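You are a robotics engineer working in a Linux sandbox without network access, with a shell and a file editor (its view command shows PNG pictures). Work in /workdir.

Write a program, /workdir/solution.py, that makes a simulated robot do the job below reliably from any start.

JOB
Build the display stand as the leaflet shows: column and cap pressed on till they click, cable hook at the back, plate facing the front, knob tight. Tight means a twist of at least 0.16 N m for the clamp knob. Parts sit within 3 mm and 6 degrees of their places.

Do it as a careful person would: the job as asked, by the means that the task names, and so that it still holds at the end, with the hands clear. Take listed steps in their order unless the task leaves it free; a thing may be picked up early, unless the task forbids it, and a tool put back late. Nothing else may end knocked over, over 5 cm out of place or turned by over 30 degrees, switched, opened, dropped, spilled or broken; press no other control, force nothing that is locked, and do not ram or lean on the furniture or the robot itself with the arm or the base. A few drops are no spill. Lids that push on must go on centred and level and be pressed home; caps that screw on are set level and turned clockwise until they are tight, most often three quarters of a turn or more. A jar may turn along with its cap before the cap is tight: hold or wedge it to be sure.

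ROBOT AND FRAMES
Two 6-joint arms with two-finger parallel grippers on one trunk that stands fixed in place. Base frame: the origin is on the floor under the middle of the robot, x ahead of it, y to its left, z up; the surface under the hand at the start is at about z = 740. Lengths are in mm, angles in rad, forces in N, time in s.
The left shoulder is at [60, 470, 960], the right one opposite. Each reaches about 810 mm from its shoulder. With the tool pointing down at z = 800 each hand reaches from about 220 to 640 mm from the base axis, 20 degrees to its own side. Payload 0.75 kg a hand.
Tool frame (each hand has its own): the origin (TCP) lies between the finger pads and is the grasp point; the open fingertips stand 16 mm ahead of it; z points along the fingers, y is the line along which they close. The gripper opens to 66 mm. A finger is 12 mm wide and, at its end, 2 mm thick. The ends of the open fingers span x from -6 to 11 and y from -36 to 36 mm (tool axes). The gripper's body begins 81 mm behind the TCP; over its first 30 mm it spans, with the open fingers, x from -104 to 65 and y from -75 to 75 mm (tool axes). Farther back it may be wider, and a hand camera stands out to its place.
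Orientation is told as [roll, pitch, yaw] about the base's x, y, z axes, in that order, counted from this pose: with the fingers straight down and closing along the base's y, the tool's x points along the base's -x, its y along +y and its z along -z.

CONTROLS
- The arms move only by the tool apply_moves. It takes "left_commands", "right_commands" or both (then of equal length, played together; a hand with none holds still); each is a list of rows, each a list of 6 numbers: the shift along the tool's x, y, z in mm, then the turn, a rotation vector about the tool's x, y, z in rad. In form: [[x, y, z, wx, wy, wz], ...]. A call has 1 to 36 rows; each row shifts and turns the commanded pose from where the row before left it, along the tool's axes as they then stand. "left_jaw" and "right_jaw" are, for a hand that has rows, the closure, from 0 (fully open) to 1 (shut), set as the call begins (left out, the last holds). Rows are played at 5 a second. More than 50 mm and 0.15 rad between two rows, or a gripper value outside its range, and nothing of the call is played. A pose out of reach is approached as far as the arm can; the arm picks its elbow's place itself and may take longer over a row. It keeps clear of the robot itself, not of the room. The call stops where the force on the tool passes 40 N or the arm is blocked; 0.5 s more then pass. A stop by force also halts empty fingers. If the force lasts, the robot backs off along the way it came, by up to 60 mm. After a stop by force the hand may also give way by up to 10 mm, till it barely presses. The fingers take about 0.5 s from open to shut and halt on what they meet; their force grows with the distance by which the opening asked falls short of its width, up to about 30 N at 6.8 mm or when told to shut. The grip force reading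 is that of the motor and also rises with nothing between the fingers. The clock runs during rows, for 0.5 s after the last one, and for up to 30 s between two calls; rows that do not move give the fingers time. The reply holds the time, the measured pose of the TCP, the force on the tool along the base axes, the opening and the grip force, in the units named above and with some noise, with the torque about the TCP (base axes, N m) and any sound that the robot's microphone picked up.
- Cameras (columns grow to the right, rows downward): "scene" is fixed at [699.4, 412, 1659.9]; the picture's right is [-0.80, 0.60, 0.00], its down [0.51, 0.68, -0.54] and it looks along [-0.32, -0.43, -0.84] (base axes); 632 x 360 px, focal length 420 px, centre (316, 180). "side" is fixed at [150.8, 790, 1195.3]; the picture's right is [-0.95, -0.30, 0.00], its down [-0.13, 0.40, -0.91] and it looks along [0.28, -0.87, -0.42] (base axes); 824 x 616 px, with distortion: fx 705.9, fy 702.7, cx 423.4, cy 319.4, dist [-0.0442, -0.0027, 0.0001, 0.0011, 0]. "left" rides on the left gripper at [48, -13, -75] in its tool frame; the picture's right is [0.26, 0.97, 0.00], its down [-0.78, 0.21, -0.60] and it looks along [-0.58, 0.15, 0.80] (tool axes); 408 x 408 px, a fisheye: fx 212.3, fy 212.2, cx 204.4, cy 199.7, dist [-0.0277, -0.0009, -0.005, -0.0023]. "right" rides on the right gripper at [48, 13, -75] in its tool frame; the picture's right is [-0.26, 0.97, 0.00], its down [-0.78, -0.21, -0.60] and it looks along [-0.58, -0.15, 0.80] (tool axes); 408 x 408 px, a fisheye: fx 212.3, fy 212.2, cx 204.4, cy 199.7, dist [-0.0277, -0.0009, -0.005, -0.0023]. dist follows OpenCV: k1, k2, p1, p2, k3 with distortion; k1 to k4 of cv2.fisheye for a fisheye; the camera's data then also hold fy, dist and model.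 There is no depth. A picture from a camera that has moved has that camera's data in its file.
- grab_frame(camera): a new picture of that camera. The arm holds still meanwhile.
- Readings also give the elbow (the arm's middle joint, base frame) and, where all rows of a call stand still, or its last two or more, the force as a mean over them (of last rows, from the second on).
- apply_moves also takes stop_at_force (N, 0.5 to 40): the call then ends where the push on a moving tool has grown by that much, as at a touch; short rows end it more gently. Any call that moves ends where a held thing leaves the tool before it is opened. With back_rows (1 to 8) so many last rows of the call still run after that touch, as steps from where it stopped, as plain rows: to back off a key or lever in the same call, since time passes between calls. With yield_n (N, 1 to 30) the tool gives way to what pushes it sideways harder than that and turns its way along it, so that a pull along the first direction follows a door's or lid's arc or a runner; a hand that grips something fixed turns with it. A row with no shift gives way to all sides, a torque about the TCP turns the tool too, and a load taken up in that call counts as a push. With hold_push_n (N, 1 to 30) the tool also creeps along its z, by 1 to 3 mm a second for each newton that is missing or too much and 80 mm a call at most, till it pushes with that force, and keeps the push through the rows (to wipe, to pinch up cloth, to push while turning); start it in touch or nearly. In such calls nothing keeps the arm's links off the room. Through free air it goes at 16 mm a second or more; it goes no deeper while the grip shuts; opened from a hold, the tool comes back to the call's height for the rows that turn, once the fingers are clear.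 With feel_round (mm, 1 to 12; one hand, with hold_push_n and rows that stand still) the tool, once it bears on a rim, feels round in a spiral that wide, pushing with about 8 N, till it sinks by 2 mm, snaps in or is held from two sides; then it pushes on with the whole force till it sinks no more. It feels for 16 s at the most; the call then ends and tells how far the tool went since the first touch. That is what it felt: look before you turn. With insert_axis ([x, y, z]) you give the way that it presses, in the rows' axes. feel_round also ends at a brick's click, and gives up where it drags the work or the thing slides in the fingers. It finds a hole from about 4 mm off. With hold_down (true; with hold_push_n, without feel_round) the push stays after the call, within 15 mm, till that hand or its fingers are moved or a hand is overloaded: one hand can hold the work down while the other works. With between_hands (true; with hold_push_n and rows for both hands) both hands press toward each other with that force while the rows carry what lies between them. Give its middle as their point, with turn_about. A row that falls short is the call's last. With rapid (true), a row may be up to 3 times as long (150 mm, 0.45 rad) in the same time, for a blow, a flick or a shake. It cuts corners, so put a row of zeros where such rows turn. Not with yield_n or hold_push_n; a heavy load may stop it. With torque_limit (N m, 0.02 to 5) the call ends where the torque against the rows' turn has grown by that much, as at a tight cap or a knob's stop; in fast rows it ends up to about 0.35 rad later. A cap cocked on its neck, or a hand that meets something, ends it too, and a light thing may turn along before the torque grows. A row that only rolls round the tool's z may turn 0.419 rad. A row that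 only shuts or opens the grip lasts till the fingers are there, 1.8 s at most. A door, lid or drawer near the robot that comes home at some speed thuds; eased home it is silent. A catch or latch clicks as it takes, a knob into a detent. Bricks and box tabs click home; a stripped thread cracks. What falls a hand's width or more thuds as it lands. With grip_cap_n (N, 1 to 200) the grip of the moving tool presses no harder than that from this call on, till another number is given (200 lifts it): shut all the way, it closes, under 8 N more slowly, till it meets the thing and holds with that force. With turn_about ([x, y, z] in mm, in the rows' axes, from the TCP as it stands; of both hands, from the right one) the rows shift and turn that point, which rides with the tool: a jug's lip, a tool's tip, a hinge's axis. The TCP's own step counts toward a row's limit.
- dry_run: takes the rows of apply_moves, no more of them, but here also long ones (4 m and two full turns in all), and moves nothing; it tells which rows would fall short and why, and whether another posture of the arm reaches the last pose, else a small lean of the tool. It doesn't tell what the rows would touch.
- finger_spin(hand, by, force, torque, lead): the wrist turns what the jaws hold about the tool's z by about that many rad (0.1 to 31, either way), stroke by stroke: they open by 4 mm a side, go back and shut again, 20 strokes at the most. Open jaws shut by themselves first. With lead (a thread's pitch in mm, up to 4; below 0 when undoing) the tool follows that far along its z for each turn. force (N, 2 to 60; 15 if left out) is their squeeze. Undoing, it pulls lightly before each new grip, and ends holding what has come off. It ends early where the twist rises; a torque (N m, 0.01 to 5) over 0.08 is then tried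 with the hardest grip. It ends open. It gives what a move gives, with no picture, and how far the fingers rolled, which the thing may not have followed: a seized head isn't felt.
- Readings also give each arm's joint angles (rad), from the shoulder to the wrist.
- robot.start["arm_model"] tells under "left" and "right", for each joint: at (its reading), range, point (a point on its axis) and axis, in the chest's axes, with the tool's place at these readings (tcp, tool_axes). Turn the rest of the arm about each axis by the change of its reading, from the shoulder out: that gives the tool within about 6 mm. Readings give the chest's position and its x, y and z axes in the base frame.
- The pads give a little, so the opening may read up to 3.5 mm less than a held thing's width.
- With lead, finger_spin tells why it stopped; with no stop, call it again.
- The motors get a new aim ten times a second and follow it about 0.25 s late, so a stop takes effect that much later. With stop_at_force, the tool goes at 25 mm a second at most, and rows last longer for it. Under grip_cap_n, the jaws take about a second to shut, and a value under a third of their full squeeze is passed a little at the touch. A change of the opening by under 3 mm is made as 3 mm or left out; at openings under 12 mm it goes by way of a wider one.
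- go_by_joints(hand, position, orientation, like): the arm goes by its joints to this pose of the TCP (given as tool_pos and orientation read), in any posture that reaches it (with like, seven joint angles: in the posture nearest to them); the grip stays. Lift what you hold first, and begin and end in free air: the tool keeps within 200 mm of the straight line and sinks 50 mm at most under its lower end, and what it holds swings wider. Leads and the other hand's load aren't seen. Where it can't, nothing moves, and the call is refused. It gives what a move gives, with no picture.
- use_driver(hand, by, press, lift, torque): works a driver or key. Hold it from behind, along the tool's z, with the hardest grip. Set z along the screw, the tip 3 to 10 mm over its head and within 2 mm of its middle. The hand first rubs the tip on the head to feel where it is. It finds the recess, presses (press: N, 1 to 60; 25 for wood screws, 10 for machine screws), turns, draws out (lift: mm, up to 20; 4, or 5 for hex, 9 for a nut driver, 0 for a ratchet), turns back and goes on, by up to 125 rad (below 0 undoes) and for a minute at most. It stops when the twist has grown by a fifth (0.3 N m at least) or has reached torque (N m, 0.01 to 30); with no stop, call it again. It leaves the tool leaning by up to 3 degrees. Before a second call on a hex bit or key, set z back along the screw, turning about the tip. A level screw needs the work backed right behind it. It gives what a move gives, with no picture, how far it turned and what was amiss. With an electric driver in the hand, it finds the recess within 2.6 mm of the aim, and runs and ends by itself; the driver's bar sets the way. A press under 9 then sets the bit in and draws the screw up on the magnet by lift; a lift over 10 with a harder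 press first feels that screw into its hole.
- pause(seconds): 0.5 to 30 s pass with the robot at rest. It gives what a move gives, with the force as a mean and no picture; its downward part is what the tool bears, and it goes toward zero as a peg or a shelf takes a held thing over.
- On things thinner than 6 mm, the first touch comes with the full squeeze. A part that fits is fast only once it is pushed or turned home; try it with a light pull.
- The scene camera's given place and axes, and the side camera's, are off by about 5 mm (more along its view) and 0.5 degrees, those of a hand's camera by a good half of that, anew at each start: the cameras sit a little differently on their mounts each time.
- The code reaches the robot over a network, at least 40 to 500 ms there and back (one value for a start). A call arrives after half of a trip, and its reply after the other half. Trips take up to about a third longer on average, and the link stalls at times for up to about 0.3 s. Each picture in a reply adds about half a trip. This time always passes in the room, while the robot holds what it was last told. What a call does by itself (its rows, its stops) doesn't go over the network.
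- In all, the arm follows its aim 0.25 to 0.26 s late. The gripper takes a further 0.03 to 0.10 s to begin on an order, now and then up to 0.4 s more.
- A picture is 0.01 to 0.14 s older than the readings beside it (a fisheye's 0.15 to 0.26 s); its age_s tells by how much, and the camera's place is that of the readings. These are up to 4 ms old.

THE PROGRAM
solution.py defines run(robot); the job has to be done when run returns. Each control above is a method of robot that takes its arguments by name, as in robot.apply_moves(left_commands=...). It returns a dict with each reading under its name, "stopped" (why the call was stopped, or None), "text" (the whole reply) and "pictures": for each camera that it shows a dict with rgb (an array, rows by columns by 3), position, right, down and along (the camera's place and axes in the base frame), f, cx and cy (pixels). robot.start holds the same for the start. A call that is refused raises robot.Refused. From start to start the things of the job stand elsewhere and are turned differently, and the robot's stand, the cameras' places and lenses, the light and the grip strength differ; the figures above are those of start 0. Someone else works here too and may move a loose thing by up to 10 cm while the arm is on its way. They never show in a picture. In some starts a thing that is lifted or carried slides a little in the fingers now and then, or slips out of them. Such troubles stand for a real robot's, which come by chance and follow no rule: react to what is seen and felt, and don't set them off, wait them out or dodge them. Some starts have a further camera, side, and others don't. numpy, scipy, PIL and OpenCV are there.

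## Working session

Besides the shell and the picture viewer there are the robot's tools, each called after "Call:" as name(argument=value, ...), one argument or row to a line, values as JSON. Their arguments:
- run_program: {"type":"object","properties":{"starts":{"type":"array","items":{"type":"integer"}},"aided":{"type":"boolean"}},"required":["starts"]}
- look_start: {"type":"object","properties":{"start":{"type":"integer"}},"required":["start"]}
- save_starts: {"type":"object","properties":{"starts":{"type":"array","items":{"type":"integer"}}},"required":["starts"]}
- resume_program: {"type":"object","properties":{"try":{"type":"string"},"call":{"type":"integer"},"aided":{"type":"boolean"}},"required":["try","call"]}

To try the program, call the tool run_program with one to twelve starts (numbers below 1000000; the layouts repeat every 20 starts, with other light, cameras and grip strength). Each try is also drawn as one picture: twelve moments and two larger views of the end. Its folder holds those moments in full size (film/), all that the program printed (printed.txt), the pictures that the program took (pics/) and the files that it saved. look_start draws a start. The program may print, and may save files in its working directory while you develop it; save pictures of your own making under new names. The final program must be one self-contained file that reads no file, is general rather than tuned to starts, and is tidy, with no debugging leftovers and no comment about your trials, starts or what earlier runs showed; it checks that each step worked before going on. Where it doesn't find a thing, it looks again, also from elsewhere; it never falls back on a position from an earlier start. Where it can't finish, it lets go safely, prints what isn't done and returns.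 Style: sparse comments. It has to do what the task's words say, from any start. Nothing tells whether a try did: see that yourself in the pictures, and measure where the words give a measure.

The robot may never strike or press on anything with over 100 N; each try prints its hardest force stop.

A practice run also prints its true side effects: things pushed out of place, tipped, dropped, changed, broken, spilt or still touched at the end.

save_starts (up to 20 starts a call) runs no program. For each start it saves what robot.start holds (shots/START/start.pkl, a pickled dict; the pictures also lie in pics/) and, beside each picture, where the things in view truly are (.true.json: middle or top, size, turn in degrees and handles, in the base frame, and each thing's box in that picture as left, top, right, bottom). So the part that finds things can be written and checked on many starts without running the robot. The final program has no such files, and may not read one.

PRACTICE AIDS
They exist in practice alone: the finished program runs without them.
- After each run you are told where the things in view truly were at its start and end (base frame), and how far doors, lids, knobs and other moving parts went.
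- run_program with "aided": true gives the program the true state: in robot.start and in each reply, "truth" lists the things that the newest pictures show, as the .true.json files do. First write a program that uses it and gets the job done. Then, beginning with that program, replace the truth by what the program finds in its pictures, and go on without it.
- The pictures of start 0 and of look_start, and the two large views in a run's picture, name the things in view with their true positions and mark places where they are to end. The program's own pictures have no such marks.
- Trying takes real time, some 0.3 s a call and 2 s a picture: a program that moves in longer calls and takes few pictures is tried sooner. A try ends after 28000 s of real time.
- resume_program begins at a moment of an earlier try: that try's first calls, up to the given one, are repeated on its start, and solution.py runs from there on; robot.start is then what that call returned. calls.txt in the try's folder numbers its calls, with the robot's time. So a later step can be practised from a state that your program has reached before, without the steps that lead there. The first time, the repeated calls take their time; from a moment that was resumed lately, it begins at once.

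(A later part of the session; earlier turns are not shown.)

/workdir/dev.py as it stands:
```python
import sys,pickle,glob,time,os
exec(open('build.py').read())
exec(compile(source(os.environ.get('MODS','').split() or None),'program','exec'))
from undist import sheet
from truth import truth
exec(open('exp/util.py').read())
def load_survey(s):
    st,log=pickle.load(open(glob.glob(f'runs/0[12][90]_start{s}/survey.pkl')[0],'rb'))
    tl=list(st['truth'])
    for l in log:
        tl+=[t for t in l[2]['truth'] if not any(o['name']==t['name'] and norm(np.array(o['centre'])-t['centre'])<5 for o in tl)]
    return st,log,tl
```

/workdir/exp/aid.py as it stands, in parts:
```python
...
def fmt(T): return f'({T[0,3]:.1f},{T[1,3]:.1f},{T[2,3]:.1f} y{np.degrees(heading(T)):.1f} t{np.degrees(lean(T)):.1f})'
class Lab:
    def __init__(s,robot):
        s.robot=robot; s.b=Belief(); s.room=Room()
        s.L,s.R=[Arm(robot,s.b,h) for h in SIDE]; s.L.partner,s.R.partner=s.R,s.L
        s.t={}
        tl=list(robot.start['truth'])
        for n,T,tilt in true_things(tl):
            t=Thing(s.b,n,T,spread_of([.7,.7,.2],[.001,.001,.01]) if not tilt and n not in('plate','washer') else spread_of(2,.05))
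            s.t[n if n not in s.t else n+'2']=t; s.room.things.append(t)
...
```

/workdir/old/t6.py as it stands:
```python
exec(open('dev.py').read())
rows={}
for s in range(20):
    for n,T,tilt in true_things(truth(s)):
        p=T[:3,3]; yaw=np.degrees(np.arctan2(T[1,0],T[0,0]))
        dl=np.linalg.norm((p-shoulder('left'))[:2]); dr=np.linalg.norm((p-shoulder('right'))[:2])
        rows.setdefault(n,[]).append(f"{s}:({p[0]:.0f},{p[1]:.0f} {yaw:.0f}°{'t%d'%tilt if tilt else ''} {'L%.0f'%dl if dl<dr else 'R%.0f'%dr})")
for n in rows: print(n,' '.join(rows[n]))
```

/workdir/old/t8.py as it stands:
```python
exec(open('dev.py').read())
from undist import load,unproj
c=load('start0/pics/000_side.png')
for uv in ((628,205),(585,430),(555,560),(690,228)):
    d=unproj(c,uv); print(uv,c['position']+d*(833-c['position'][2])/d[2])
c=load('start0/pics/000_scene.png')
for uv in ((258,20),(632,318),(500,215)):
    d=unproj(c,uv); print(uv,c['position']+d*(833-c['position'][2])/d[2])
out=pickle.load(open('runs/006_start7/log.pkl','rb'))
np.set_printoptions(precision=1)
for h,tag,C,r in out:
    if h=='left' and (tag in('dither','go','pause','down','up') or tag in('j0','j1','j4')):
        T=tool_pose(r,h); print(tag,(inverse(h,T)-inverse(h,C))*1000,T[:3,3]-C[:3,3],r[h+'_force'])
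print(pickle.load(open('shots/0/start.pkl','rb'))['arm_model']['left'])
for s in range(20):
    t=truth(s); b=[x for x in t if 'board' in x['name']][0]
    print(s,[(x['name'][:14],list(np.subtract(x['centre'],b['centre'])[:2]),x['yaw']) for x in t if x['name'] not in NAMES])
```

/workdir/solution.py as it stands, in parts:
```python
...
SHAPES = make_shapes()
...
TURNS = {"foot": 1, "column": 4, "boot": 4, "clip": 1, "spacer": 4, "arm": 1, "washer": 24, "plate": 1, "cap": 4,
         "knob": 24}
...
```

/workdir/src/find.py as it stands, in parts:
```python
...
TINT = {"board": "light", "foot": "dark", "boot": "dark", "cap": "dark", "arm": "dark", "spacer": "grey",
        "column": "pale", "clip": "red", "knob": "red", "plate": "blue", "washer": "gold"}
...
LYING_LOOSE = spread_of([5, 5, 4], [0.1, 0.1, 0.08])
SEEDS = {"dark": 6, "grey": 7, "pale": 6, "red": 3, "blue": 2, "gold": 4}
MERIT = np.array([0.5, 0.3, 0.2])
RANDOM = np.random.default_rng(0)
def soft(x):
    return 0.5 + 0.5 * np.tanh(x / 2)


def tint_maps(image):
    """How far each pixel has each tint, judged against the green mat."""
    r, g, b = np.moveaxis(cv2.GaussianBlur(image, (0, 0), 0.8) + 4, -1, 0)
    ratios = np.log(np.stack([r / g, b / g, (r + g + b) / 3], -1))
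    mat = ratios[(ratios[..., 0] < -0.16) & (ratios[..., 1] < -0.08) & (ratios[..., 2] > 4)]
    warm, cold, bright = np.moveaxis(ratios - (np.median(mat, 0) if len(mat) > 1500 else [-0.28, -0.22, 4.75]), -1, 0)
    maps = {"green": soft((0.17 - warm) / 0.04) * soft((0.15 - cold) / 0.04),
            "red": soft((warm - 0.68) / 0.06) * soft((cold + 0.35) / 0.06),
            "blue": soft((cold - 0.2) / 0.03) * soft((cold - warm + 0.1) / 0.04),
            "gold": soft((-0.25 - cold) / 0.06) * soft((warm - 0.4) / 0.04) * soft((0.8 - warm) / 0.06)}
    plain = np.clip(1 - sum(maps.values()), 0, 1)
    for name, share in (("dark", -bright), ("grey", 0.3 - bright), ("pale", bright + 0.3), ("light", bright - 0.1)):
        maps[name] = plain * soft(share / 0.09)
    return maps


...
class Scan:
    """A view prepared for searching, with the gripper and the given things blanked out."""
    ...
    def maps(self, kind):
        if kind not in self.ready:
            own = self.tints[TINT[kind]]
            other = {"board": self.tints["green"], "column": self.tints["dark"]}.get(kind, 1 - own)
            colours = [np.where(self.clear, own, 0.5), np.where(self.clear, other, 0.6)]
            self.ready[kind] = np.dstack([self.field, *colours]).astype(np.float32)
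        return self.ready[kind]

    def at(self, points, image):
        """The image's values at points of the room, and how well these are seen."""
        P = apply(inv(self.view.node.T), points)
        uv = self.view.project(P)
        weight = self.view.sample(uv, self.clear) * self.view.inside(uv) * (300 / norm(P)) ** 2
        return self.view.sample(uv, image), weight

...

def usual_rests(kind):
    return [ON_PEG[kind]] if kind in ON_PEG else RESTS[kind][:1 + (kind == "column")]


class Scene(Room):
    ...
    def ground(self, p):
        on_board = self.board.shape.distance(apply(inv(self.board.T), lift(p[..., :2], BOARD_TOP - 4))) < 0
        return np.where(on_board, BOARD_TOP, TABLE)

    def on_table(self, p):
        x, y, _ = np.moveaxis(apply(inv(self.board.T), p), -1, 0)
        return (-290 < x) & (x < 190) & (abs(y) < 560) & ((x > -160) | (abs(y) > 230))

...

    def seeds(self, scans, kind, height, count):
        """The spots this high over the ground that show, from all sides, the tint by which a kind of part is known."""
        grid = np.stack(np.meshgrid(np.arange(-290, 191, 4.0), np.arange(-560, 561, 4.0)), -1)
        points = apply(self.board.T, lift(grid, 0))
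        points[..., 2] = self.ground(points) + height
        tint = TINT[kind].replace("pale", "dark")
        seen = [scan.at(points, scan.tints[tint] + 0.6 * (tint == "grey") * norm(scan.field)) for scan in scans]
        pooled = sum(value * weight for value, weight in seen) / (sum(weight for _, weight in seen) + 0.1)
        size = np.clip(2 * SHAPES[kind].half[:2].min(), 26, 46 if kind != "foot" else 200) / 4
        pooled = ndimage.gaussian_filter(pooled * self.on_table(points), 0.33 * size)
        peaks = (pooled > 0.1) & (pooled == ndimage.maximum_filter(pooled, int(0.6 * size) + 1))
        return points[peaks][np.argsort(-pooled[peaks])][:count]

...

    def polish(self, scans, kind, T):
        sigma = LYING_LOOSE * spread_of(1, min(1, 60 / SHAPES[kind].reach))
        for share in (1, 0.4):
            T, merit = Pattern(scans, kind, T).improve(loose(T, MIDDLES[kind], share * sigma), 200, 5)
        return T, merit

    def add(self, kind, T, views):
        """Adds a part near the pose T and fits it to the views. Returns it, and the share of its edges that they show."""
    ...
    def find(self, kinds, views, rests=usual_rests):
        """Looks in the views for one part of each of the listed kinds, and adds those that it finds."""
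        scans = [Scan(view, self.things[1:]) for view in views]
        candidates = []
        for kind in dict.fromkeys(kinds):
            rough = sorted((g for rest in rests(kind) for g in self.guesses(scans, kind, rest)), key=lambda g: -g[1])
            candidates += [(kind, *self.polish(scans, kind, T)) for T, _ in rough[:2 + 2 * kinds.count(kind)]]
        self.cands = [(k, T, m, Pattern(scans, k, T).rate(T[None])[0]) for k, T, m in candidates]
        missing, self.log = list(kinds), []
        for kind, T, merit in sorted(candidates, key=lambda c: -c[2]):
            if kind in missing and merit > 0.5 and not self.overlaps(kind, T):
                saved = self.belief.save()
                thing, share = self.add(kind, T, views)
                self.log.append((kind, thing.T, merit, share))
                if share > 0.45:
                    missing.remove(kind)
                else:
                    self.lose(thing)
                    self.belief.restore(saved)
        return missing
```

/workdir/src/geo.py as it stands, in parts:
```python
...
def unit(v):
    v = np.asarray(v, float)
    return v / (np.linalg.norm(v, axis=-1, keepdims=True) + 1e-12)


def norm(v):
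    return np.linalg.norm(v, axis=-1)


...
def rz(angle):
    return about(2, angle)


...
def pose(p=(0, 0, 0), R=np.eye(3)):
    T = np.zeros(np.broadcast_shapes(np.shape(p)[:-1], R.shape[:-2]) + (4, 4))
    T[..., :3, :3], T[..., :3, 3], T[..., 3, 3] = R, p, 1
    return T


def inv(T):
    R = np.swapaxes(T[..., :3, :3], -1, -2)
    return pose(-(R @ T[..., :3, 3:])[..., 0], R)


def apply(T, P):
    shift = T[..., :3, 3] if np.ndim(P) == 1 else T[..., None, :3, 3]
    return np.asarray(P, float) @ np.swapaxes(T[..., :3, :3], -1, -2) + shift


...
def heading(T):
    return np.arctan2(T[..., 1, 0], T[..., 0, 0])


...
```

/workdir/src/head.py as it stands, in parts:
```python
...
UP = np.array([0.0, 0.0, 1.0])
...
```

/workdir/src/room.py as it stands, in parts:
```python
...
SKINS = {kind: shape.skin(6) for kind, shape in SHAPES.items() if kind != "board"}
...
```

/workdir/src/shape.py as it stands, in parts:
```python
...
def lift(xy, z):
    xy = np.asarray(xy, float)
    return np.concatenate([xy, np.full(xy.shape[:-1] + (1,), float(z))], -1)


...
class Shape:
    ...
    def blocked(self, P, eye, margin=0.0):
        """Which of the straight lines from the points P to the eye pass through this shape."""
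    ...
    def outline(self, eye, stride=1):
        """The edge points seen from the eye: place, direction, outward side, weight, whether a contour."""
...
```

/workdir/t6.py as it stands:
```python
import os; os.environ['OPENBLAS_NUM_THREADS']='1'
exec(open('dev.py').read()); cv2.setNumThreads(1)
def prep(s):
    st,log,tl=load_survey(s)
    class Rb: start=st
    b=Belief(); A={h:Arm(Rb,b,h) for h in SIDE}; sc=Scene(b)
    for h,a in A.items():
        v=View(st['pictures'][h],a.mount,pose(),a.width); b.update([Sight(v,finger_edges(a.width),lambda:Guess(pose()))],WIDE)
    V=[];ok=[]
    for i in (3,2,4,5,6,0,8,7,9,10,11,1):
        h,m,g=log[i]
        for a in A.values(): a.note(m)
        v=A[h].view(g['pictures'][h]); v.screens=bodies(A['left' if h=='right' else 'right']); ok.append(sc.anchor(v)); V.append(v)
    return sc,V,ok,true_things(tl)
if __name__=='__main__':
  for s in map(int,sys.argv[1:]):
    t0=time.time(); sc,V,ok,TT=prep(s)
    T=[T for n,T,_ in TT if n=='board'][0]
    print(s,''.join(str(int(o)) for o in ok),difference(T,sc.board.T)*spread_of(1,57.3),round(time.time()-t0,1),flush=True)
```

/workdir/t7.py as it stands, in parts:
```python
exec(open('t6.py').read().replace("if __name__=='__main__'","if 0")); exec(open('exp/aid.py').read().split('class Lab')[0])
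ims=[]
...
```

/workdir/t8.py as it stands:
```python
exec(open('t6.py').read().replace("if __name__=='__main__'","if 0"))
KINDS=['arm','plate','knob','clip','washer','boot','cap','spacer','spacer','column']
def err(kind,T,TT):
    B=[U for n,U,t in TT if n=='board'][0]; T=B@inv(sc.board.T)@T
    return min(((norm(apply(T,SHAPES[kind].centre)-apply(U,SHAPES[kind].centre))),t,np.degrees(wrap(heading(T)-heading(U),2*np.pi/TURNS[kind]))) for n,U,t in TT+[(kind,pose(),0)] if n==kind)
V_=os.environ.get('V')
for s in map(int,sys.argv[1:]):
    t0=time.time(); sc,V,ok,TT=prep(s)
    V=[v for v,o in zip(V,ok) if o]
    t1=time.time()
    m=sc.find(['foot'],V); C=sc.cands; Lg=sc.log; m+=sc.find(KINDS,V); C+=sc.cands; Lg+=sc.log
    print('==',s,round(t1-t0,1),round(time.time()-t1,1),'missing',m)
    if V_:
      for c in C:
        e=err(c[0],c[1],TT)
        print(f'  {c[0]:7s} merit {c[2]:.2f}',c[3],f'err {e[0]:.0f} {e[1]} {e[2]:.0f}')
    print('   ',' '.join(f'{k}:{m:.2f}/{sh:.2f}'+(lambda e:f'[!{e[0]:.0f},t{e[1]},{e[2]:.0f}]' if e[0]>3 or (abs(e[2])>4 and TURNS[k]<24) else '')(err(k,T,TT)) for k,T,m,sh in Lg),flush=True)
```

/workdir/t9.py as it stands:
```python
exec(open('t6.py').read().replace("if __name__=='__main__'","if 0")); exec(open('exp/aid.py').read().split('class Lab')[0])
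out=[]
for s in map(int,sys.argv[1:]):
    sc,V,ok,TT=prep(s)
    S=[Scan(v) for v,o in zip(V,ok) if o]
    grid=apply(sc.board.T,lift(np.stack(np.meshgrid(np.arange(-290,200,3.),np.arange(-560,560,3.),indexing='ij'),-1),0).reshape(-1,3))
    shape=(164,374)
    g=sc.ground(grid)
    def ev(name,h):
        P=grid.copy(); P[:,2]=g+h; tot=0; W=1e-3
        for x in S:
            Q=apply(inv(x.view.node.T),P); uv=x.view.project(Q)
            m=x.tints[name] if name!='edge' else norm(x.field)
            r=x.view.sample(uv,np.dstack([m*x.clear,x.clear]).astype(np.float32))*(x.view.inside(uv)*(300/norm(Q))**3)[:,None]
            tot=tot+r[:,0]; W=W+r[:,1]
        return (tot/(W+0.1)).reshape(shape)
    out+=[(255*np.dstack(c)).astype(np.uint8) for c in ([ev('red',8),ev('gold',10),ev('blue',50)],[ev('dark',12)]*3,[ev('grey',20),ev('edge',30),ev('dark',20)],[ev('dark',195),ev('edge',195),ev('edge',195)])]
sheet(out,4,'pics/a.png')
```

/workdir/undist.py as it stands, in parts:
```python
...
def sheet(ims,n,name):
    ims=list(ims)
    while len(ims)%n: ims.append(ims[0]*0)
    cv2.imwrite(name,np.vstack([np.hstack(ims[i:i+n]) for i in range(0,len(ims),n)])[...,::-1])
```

```bash
cd /workdir && python3 - <<'EOF'
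s=open('src/find.py').read()
s=s.replace('''        maps[name] = plain * soft(share / 0.09)
''','''        maps[name] = plain * soft(share / 0.09)
    maps["grey"] += maps["green"] * soft((-0.25 - bright) / 0.07)
''').replace('''{"board": self.tints["green"], "column": self.tints["dark"]}''','''{"board": self.tints["green"], "column": self.tints["dark"], "spacer": 1 - self.tints["dark"]}''')
open('src/find.py','w').write(s)
s=open('t8.py').read()
s=s.replace("m=sc.find(['foot'],V); C=sc.cands; Lg=sc.log; m+=sc.find(KINDS,V); C+=sc.cands; Lg+=sc.log","""m=[];C=[];Lg=[]
    for K in (['foot'],KINDS[:7],KINDS[7:]): m+=sc.find(K,V); C+=sc.cands; Lg+=sc.log""")
open('t8.py','w').write(s)
EOF
(python3 t8.py 30 31 32 33 34 35 36 37 38 39 > /tmp/a.txt &  python3 t8.py 20 21 22 23 24 25 26 27 28 29 > /tmp/b.txt; wait); cat /tmp/a.txt /tmp/b.txt
```

```text
== 30 3.3 32.0 missing []
    foot:0.75/0.80 cap:0.87/0.82 knob:0.80/0.77 boot:0.79/0.61 clip:0.70/0.63 arm:0.65/0.75 plate:0.64/0.68 washer:0.61/0.57[!4,t0,-6] spacer:0.76/0.73 spacer:0.72/0.61 column:0.67/0.67
== 31 2.8 29.3 missing []
    foot:0.79/0.83 cap:0.86/0.87 knob:0.78/0.76 boot:0.78/0.65 clip:0.73/0.72 plate:0.64/0.74 arm:0.64/0.71 washer:0.62/0.62 spacer:0.83/0.77 spacer:0.72/0.71 column:0.63/0.70
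== 32 3.2 26.1 missing ['clip', 'spacer', 'column']
    foot:0.74/0.82 cap:0.81/0.75 knob:0.76/0.75 boot:0.72/0.50 arm:0.64/0.68 plate:0.63/0.72 washer:0.57/0.57 spacer:0.75/0.59 spacer:0.70/0.42[!6,t12,2] column:0.50/0.25[!149,t0,24]
== 33 3.5 27.4 missing ['washer']
    foot:0.73/0.82 cap:0.85/0.82 boot:0.79/0.61 arm:0.75/0.80 knob:0.75/0.75 clip:0.70/0.65 plate:0.60/0.74 spacer:0.71/0.66[!3,t15,-0] spacer:0.68/0.67 column:0.60/0.67
== 34 3.1 24.7 missing ['washer']
    foot:0.73/0.80 cap:0.86/0.87 boot:0.82/0.65 knob:0.77/0.73 clip:0.71/0.70 arm:0.69/0.74 plate:0.67/0.76 spacer:0.80/0.77 spacer:0.72/0.65 column:0.71/0.73
== 35 2.7 29.1 missing []
    foot:0.77/0.81 cap:0.84/0.84 knob:0.74/0.73 clip:0.72/0.70 boot:0.69/0.56 arm:0.68/0.73 plate:0.61/0.71 washer:0.60/0.59 spacer:0.81/0.75 spacer:0.77/0.72 column:0.63/0.67
== 36 2.9 28.5 missing []
    foot:0.77/0.87 cap:0.85/0.83 boot:0.82/0.69 knob:0.81/0.80 arm:0.73/0.78 clip:0.70/0.69 plate:0.65/0.77 washer:0.63/0.67 spacer:0.76/0.75 spacer:0.74/0.69 column:0.65/0.69
== 37 2.9 25.9 missing ['washer']
    foot:0.72/0.80 cap:0.88/0.83 boot:0.78/0.57 knob:0.76/0.73 clip:0.73/0.68 arm:0.71/0.66 plate:0.60/0.67 spacer:0.72/0.66 spacer:0.71/0.56 column:0.65/0.55
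== 38 3.5 25.7 missing ['washer']
    foot:0.77/0.80 cap:0.88/0.85 boot:0.74/0.72 knob:0.72/0.72 arm:0.66/0.70 clip:0.66/0.66 plate:0.60/0.68 spacer:0.78/0.78 spacer:0.76/0.69 column:0.65/0.57[!2,t90,-12]
== 39 2.7 23.8 missing ['washer']
    foot:0.74/0.75 cap:0.84/0.81 knob:0.79/0.70 boot:0.76/0.55 arm:0.71/0.67 clip:0.69/0.55 plate:0.61/0.64 spacer:0.73/0.54[!3,t0,-1] spacer:0.66/0.57[!3,t0,-1] column:0.63/0.57
== 20 4.1 32.1 missing []
    foot:0.73/0.83 cap:0.87/0.85 boot:0.83/0.66 knob:0.77/0.76 clip:0.74/0.70 arm:0.67/0.73 plate:0.64/0.75 washer:0.61/0.58 spacer:0.80/0.77 spacer:0.80/0.76 column:0.69/0.72
== 21 3.4 28.5 missing []
    foot:0.71/0.82 cap:0.87/0.84 knob:0.78/0.75 boot:0.73/0.55 clip:0.71/0.67 plate:0.64/0.73 washer:0.60/0.59[!3,t0,-4] arm:0.58/0.61 spacer:0.79/0.72 spacer:0.77/0.73 column:0.67/0.66
== 22 3.2 28.4 missing ['washer', 'column']
    foot:0.72/0.83 boot:0.84/0.65 cap:0.83/0.87 knob:0.81/0.77 arm:0.76/0.79 clip:0.75/0.75 plate:0.64/0.74 spacer:0.74/0.65[!3,t9,1] spacer:0.74/0.74 column:0.52/0.38[!240,t90,-15]
== 23 3.2 27.4 missing ['clip', 'washer', 'column']
    foot:0.74/0.81 cap:0.83/0.83 boot:0.79/0.59 knob:0.78/0.74 arm:0.66/0.73 plate:0.65/0.73 spacer:0.71/0.59[!3,t10,1] spacer:0.67/0.66 column:0.55/0.43[!11,t90,13] column:0.51/0.24[!157,t90,35] column:0.51/0.17[!129,t90,-16] column:0.51/0.18[!48,t90,18]
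== 24 3.2 27.8 missing []
    foot:0.74/0.85 cap:0.87/0.86 boot:0.82/0.68 knob:0.80/0.78 clip:0.75/0.73 arm:0.66/0.76 plate:0.66/0.76 washer:0.62/0.65 spacer:0.75/0.73 spacer:0.72/0.71 column:0.68/0.71
== 25 3.3 28.8 missing ['clip']
    foot:0.78/0.83 cap:0.86/0.85 knob:0.78/0.77 boot:0.72/0.69 arm:0.70/0.72 washer:0.65/0.57[!4,t0,2] plate:0.64/0.75 column:0.73/0.57[!1,t90,-5] spacer:0.72/0.72 spacer:0.71/0.70
== 26 3.4 27.9 missing ['washer']
    foot:0.75/0.82 cap:0.86/0.85 boot:0.81/0.61 knob:0.80/0.73 clip:0.68/0.64 arm:0.67/0.70 plate:0.66/0.75 spacer:0.73/0.61 spacer:0.68/0.63 column:0.63/0.61
== 27 3.4 26.0 missing ['washer']
    foot:0.76/0.83 cap:0.86/0.86 knob:0.82/0.76 boot:0.80/0.58 plate:0.71/0.72 arm:0.69/0.76 clip:0.67/0.59 spacer:0.74/0.54 spacer:0.73/0.60 column:0.62/0.58
== 28 3.0 23.5 missing ['clip', 'column']
    foot:0.72/0.85 cap:0.89/0.87 boot:0.84/0.70 knob:0.79/0.78 arm:0.67/0.70 plate:0.65/0.76 washer:0.63/0.64 spacer:0.82/0.78 spacer:0.82/0.79
== 29 3.0 24.5 missing ['column']
    foot:0.80/0.88 cap:0.88/0.86 boot:0.78/0.71 knob:0.78/0.75 clip:0.74/0.68 arm:0.71/0.72 plate:0.70/0.75 washer:0.62/0.60[!3,t0,-4] spacer:0.77/0.76 spacer:0.69/0.72
```

```bash
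cd /workdir && (V=1 python3 t8.py 32 33 > /tmp/a.txt &  V=1 python3 t8.py 28 29  > /tmp/b.txt; wait); cat /tmp/a.txt /tmp/b.txt | grep -E '==|^  (clip|washer|column|spacer)'; python3 t9.py 32 33 28 29 23 22
```

```text
== 32 3.1 29.9 missing ['clip', 'column']
  clip    merit 0.40 [0.21 0.48 0.82] err 504 0 -23
  clip    merit 0.35 [0.17 0.43 0.66] err 386 0 34
  clip    merit 0.35 [0.18 0.44 0.66] err 382 0 -170
  clip    merit 0.36 [0.12 0.45 0.82] err 517 0 -91
  washer  merit 0.57 [0.46 0.47 0.97] err 3 0 1
  washer  merit 0.44 [0.25 0.54 0.77] err 774 0 0
  washer  merit 0.37 [0.21 0.36 0.76] err 359 0 -7
  washer  merit 0.31 [0.07 0.47 0.65] err 808 0 7
  spacer  merit 0.74 [0.62 0.86 0.89] err 1 0 -0
  spacer  merit 0.71 [0.55 0.87 0.83] err 5 12 2
  spacer  merit 0.46 [0.12 0.78 0.85] err 115 12 -25
  spacer  merit 0.46 [0.18 0.74 0.72] err 228 12 -32
  spacer  merit 0.38 [0.13 0.51 0.84] err 198 12 -0
  spacer  merit 0.43 [0.08 0.84 0.7 ] err 533 12 20
  column  merit 0.50 [0.18 0.84 0.81] err 151 0 36
  column  merit 0.47 [0.12 0.92 0.67] err 122 0 42
  column  merit 0.45 [0.09 0.96 0.6 ] err 130 0 5
  column  merit 0.48 [0.2  0.83 0.67] err 97 0 36
== 33 3.6 32.1 missing ['washer']
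  clip    merit 0.70 [0.61 0.65 0.98] err 4 0 -0
  clip    merit 0.56 [0.51 0.36 0.98] err 20 0 89
  clip    merit 0.35 [0.2 0.3 0.8] err 394 0 -124
  clip    merit 0.36 [0.17 0.34 0.85] err 494 0 177
  washer  merit 0.48 [0.28 0.65 0.71] err 776 0 0
  washer  merit 0.34 [0.13 0.56 0.56] err 778 0 6
  washer  merit 0.34 [0.11 0.57 0.57] err 804 0 -4
  washer  merit 0.32 [0.09 0.52 0.61] err 809 0 0
  spacer  merit 0.68 [0.56 0.9  0.66] err 6 0 0
  spacer  merit 0.71 [0.61 0.84 0.84] err 5 15 -0
  spacer  merit 0.47 [0.16 0.76 0.83] err 111 15 9
  spacer  merit 0.46 [0.2  0.69 0.8 ] err 254 15 10
  spacer  merit 0.42 [0.13 0.72 0.73] err 567 0 33
  spacer  merit 0.45 [0.21 0.56 0.9 ] err 202 15 -15
  column  merit 0.61 [0.5  0.77 0.61] err 2 0 -1
  column  merit 0.51 [0.13 0.9  0.84] err 110 0 45
  column  merit 0.54 [0.14 0.97 0.88] err 114 0 21
  column  merit 0.47 [0.22 0.72 0.76] err 208 0 -13
== 28 3.0 29.0 missing ['clip', 'column']
  clip    merit 0.40 [0.19 0.48 0.81] err 466 0 161
  clip    merit 0.37 [0.21 0.43 0.68] err 403 0 -143
  clip    merit 0.35 [0.17 0.39 0.72] err 415 0 0
  clip    merit 0.37 [0.21 0.42 0.68] err 409 0 -146
  washer  merit 0.63 [0.54 0.53 0.99] err 4 0 -3
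  washer  merit 0.45 [0.25 0.55 0.78] err 776 0 -1
  washer  merit 0.43 [0.3  0.45 0.76] err 720 0 0
  washer  merit 0.32 [0.07 0.5  0.66] err 810 0 -6
  spacer  merit 0.82 [0.76 0.88 0.93] err 1 0 -1
  spacer  merit 0.81 [0.72 0.88 0.92] err 3 0 0
  spacer  merit 0.49 [0.23 0.71 0.81] err 235 0 40
  spacer  merit 0.49 [0.22 0.74 0.81] err 219 0 -11
  spacer  merit 0.46 [0.23 0.61 0.83] err 173 0 -43
  spacer  merit 0.40 [0.17 0.49 0.84] err 204 0 4
  column  merit 0.51 [0.29 0.79 0.62] err 122 90 -9
  column  merit 0.47 [0.16 0.93 0.57] err 326 90 15
  column  merit 0.44 [0.06 0.93 0.64] err 504 90 12
  column  merit 0.43 [0.09 0.86 0.62] err 337 90 17
== 29 3.6 30.4 missing ['column']
  clip    merit 0.74 [0.65 0.74 0.95] err 2 0 0
  clip    merit 0.74 [0.66 0.73 0.95] err 2 0 -1
  clip    merit 0.41 [0.19 0.49 0.82] err 302 0 -134
  clip    merit 0.33 [0.18 0.27 0.81] err 471 0 -35
  washer  merit 0.62 [0.53 0.54 0.99] err 5 0 -4
  washer  merit 0.45 [0.24 0.62 0.72] err 777 0 2
  washer  merit 0.35 [0.11 0.66 0.49] err 742 0 5
  washer  merit 0.34 [0.08 0.65 0.51] err 818 0 -5
  spacer  merit 0.77 [0.69 0.8  0.92] err 3 0 -0
  spacer  merit 0.69 [0.6  0.8  0.76] err 4 0 -1
  spacer  merit 0.53 [0.27 0.74 0.84] err 582 0 -1
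  spacer  merit 0.48 [0.23 0.59 0.94] err 102 0 -2
  spacer  merit 0.43 [0.14 0.65 0.8 ] err 214 0 -34
  spacer  merit 0.44 [0.1  0.82 0.71] err 503 0 -7
  column  merit 0.49 [0.17 0.88 0.71] err 123 0 19
  column  merit 0.48 [0.2  0.74 0.79] err 198 0 35
  column  merit 0.46 [0.1  0.92 0.69] err 367 0 -23
  column  merit 0.44 [0.07 0.89 0.67] err 390 0 36
```

View /workdir/pics/a.png

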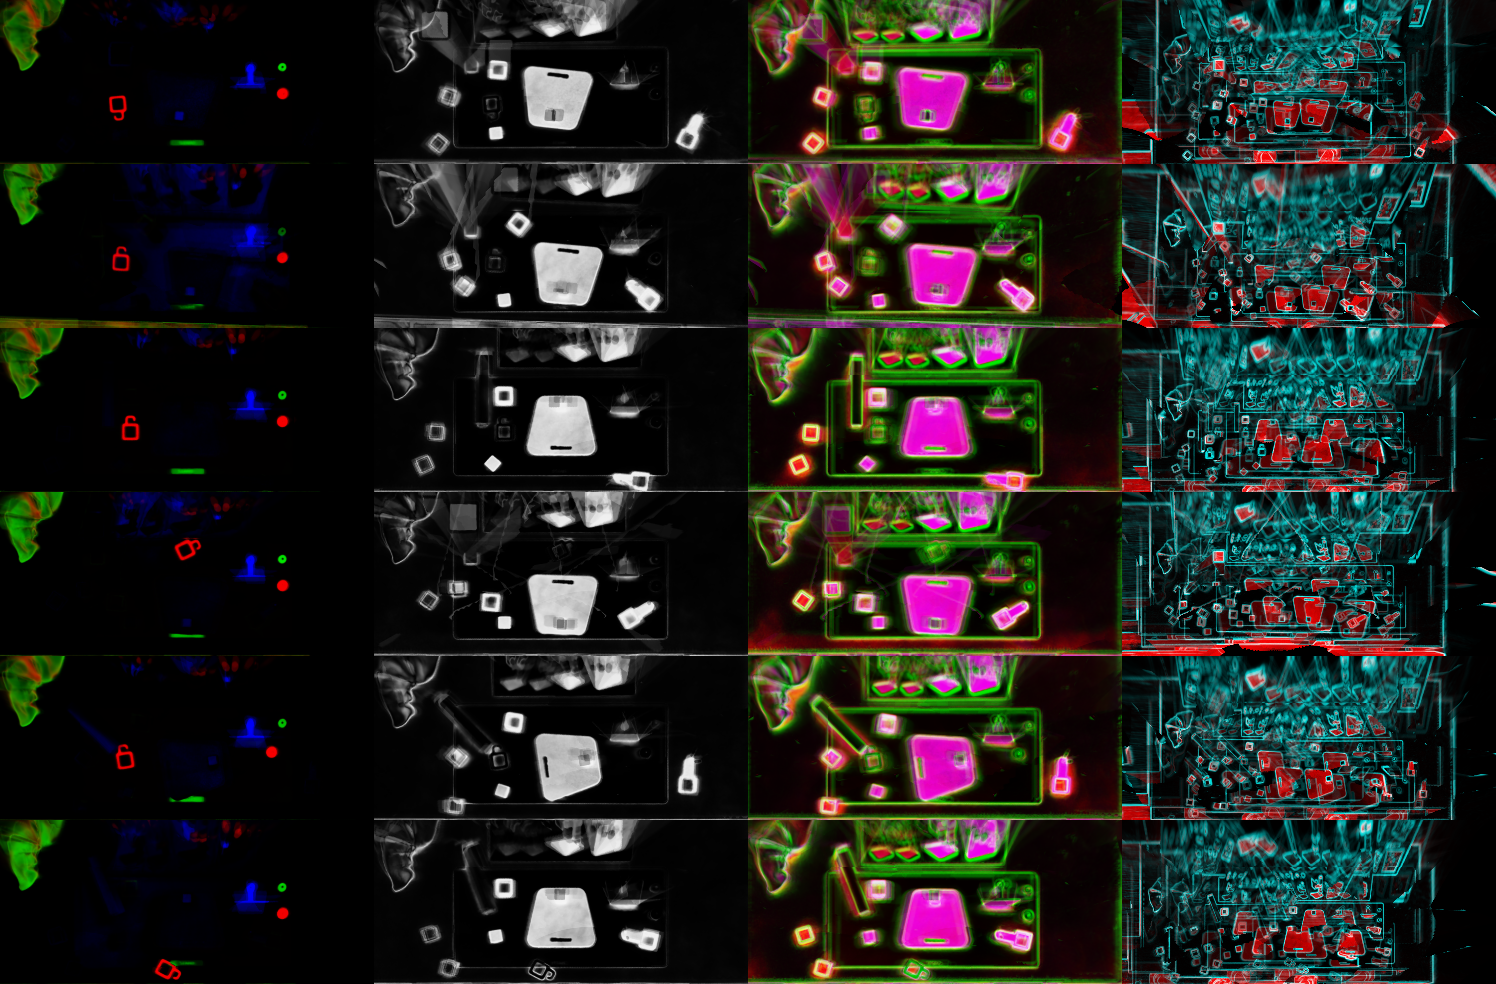

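```bash
cd /workdir && python3 - <<'EOF'
s=open('src/find.py').read()
a=s.index('    def seeds('); b=s.index('    def polish(')
s=s[:a]+'''    def plan_view(self, scans, tint, height):
        """A grid this high over the ground, and the edges and the tint that the scans agree on there."""
        grid = np.stack(np.meshgrid(np.arange(-310, 211, CELL), np.arange(-580, 581, CELL), indexing="ij"), -1)
        points = apply(self.board.T, lift(grid[::-1, ::-1], 0))
        points[..., 2] = ndimage.gaussian_filter(self.ground(points), 15 / CELL) + height
        seen = [scan.at(points, np.dstack([norm(scan.field), scan.tints[tint]])) for scan in scans]
        total = sum(weight for _, weight in seen)[..., None] + 0.1
        edges, own = np.moveaxis(sum(value * weight[..., None] for value, weight in seen) / total, -1, 0)
        return points, (edges - ndimage.gaussian_filter(edges, 7 / CELL)).astype(np.float32), own.astype(np.float32)

    def guesses(self, scans, kind, rest, count):
        """Rough poses in which a kind of part may be lying in a given way, with their merits."""
        shape, eye = SHAPES[kind], apply(inv(rest), 3000 * UP)
        p, _, m, _, contour = shape.outline(eye)
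        rim, around = apply(rest, p), apply(rest, (p + 7 * m)[contour])
        around = around[~shape.blocked(apply(inv(rest), lift(around[:, :2], -1)), eye)]
        top = apply(rest, SKINS[kind][~shape.blocked(SKINS[kind] + unit(eye), eye)])
        height = np.percentile(rim[:, 2], 70)
        rim = rim[np.abs(rim[:, 2] - height) < 12]
        points, edges, own = self.plan_view(scans, TINT[kind], height)
        radius = norm(rim[:, :2]).max()
        period = 2 * np.pi / (TURNS[kind] if abs(rest[2, 2]) > 0.99 else 1)
        turns = rz(np.linspace(0, period, int(period * radius / 5) + 1, endpoint=False))
        weight = 0.1 if kind == "column" else 0.4
        merit = np.array([cv2.filter2D(edges, -1, stencil(rim @ R.T))
                          + weight * (cv2.filter2D(own, -1, stencil(top @ R.T)) - cv2.filter2D(own, -1, stencil(around @ R.T)))
                          for R in turns]) * self.on_table(points)
        window = 1 + len(turns) // int(period * 2 + 1), 9, 9
        peaks = np.argwhere((merit > 0.05) & (merit == ndimage.maximum_filter(merit, window, mode="wrap")))
        peaks = peaks[np.argsort(-merit[tuple(peaks.T)])][:count]
        along = rz(heading(self.board.T) + np.pi)
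        return [(pose(points[i, j] - height * UP, along @ turns[k]) @ rest, merit[k, i, j]) for k, i, j in peaks]

'''+s[b:]
s=s.replace('''def usual_rests(''','''def stencil(points):
    cells = np.round(points[:, :2] / CELL).astype(int)
    half = np.abs(cells).max()
    kernel = np.zeros((2 * half + 1,) * 2, np.float32)
    np.add.at(kernel, tuple((cells + half).T), 1 / len(cells))
    return kernel


def usual_rests(''')
s=s.replace('''SEEDS = {"dark": 6, "grey": 7, "pale": 6, "red": 3, "blue": 2, "gold": 4}
''','CELL = 3.0\n')
s=s.replace('''            rough = sorted((g for rest in rests(kind) for g in self.guesses(scans, kind, rest)), key=lambda g: -g[1])
            candidates += [(kind, *self.polish(scans, kind, T)) for T, _ in rough[:2 + 2 * kinds.count(kind)]]
''','''            count = 1 + 2 * kinds.count(kind)
            rough = sorted((g for rest in rests(kind) for g in self.guesses(scans, kind, rest, count)), key=lambda g: -g[1])
            candidates += [(kind, *self.polish(scans, kind, T)) for T, _ in rough[:count]]
            self.rough += [(kind, *r) for r in rough]
''').replace("        candidates = []\n","        candidates = []; self.rough = []\n")
open('src/find.py','w').write(s)
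s=open('t8.py').read()
s=s.replace("m=[];C=[];Lg=[]","m=[];C=[];Lg=[];Ro=[]").replace("Lg+=sc.log","Lg+=sc.log; Ro+=sc.rough")
s=s.replace("    if V_:\n","    print('  rough',' '.join(k+':'+','.join(f'{c[2]:.2f}'+('*' if err(k,c[1],TT)[0]<10 else '') for c in [c for c in Ro if c[0]==k][:3+(k=='spacer')]) for k in TURNS))\n    if V_:\n")
open('t8.py','w').write(s)
EOF
(python3 t8.py 32 33 34 > /tmp/a.txt &  python3 t8.py 28 29 23 > /tmp/b.txt; wait); cat /tmp/a.txt /tmp/b.txt
```

```text
== 32 3.1 33.8 missing []
  rough foot:0.59*,0.37*,0.36* column:0.26*,0.22,0.18 boot:0.23*,0.22,0.20 clip:0.23*,0.17*,0.16* spacer:0.24*,0.23*,0.23*,0.15 arm:0.25*,0.17,0.17 washer:0.28*,0.22,0.19 plate:0.49*,0.43,0.39 cap:0.58*,0.22,0.22 knob:0.47*,0.15,0.10
    foot:0.74/0.82 cap:0.81/0.76 knob:0.77/0.74 boot:0.72/0.50 arm:0.64/0.68 clip:0.64/0.49 plate:0.64/0.72 washer:0.57/0.56 spacer:0.74/0.59[!3,t0,-1] spacer:0.71/0.45[!5,t12,2] column:0.57/0.54
== 33 3.6 34.0 missing ['washer', 'column']
  rough foot:0.63*,0.38*,0.38* column:0.17,0.17,0.17 boot:0.19*,0.18,0.17 clip:0.21*,0.16,0.16 spacer:0.28*,0.26*,0.16,0.13 arm:0.32*,0.19,0.18 washer:0.21,0.16,0.15* plate:0.45*,0.41,0.40 cap:0.60*,0.30,0.23 knob:0.42*,0.16,0.12
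    foot:0.73/0.82 cap:0.85/0.83 boot:0.79/0.62 arm:0.75/0.80 knob:0.74/0.75 clip:0.70/0.65 plate:0.60/0.74 spacer:0.71/0.66[!3,t15,-0] spacer:0.68/0.67
== 34 3.5 35.5 missing ['column']
  rough foot:0.61*,0.38*,0.37* column:0.17,0.17,0.16 boot:0.25,0.20,0.20* clip:0.23*,0.16,0.15 spacer:0.31*,0.27*,0.20,0.15 arm:0.33*,0.20,0.19 washer:0.22*,0.20,0.19 plate:0.46*,0.44,0.42 cap:0.66*,0.28,0.27 knob:0.45*,0.19,0.11
    foot:0.73/0.80 cap:0.87/0.87 boot:0.82/0.65 knob:0.77/0.73 clip:0.70/0.71 arm:0.69/0.74 plate:0.67/0.76 washer:0.52/0.53[!3,t0,-1] spacer:0.80/0.77 spacer:0.72/0.65
== 28 3.4 34.6 missing []
  rough foot:0.65*,0.39*,0.39* column:0.24*,0.22*,0.18 boot:0.27,0.25,0.22* clip:0.22*,0.17,0.16* spacer:0.37*,0.34*,0.18,0.17 arm:0.26*,0.22,0.20 washer:0.25*,0.24,0.23 plate:0.49*,0.49,0.40 cap:0.65*,0.26,0.26 knob:0.47*,0.18,0.11
    foot:0.71/0.85 cap:0.89/0.87 boot:0.84/0.70 knob:0.79/0.78 clip:0.74/0.71 plate:0.65/0.76 arm:0.63/0.71 washer:0.63/0.63 spacer:0.83/0.78 spacer:0.82/0.79 column:0.65/0.60
== 29 3.2 35.0 missing []
  rough foot:0.65*,0.38*,0.38* column:0.30*,0.18,0.18 boot:0.26*,0.25,0.17 clip:0.20*,0.16*,0.15* spacer:0.35*,0.30*,0.17,0.17 arm:0.34*,0.22,0.21 washer:0.30*,0.26,0.21 plate:0.51*,0.50,0.40 cap:0.64*,0.29,0.29 knob:0.48*,0.14,0.12
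    foot:0.80/0.88 cap:0.88/0.86 boot:0.78/0.72 knob:0.78/0.75 clip:0.74/0.68 arm:0.71/0.72 plate:0.69/0.75 washer:0.62/0.59[!3,t0,-1] spacer:0.77/0.76 spacer:0.69/0.73 column:0.65/0.71
== 23 3.6 35.2 missing []
  rough foot:0.59*,0.37*,0.36 column:0.22*,0.21*,0.21 boot:0.26,0.22,0.19 clip:0.19*,0.14,0.14* spacer:0.26*,0.25*,0.15,0.14 arm:0.28*,0.17,0.17 washer:0.28,0.25*,0.22 plate:0.49,0.47*,0.40 cap:0.56*,0.25,0.24 knob:0.46*,0.15,0.10
    foot:0.74/0.81 cap:0.83/0.83 boot:0.77/0.58 knob:0.77/0.73 arm:0.67/0.73 plate:0.65/0.73 clip:0.65/0.62 washer:0.62/0.62 spacer:0.72/0.58[!3,t10,1] spacer:0.67/0.60[!4,t0,0] column:0.58/0.52[!2,t90,6]
```

```bash
cd /workdir && cat > t9.py <<'EOF'
exec(open('t6.py').read().replace("if __name__=='__main__'","if 0")); exec(open('exp/aid.py').read().split('class Lab')[0])
out=[]
for s in map(int,sys.argv[1:]):
    sc,V,ok,TT=prep(s)
    S=[Scan(v) for v,o in zip(V,ok) if o]
    for kind,rest in (('boot',0),('column',0),('column',1)):
        G=sc.guesses(S,kind,RESTS[kind][rest],4)
        h={'boot':19.5,'column':[200,36][rest]}[kind]
        P,e,o=sc.plan_view(S,TINT[kind],h)
        im=(255*np.clip(np.dstack([e*2.5+0.3,e*2.5+0.3,o]),0,1)).astype(np.uint8)
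        for n,(T,m) in enumerate(G):
            i,j=np.unravel_index(norm(P[...,:2]-apply(T,MIDDLES[kind])[:2]).argmin(),e.shape); cv2.putText(im,str(n),(int(j)-3,int(i)+3),0,0.35,(255,0,0),1)
        out.append(cv2.resize(im,None,fx=1.5,fy=1.5))
sheet(out,3,'pics/a.png')
EOF
python3 t9.py 33 34 23
```

```text
(no output)
```

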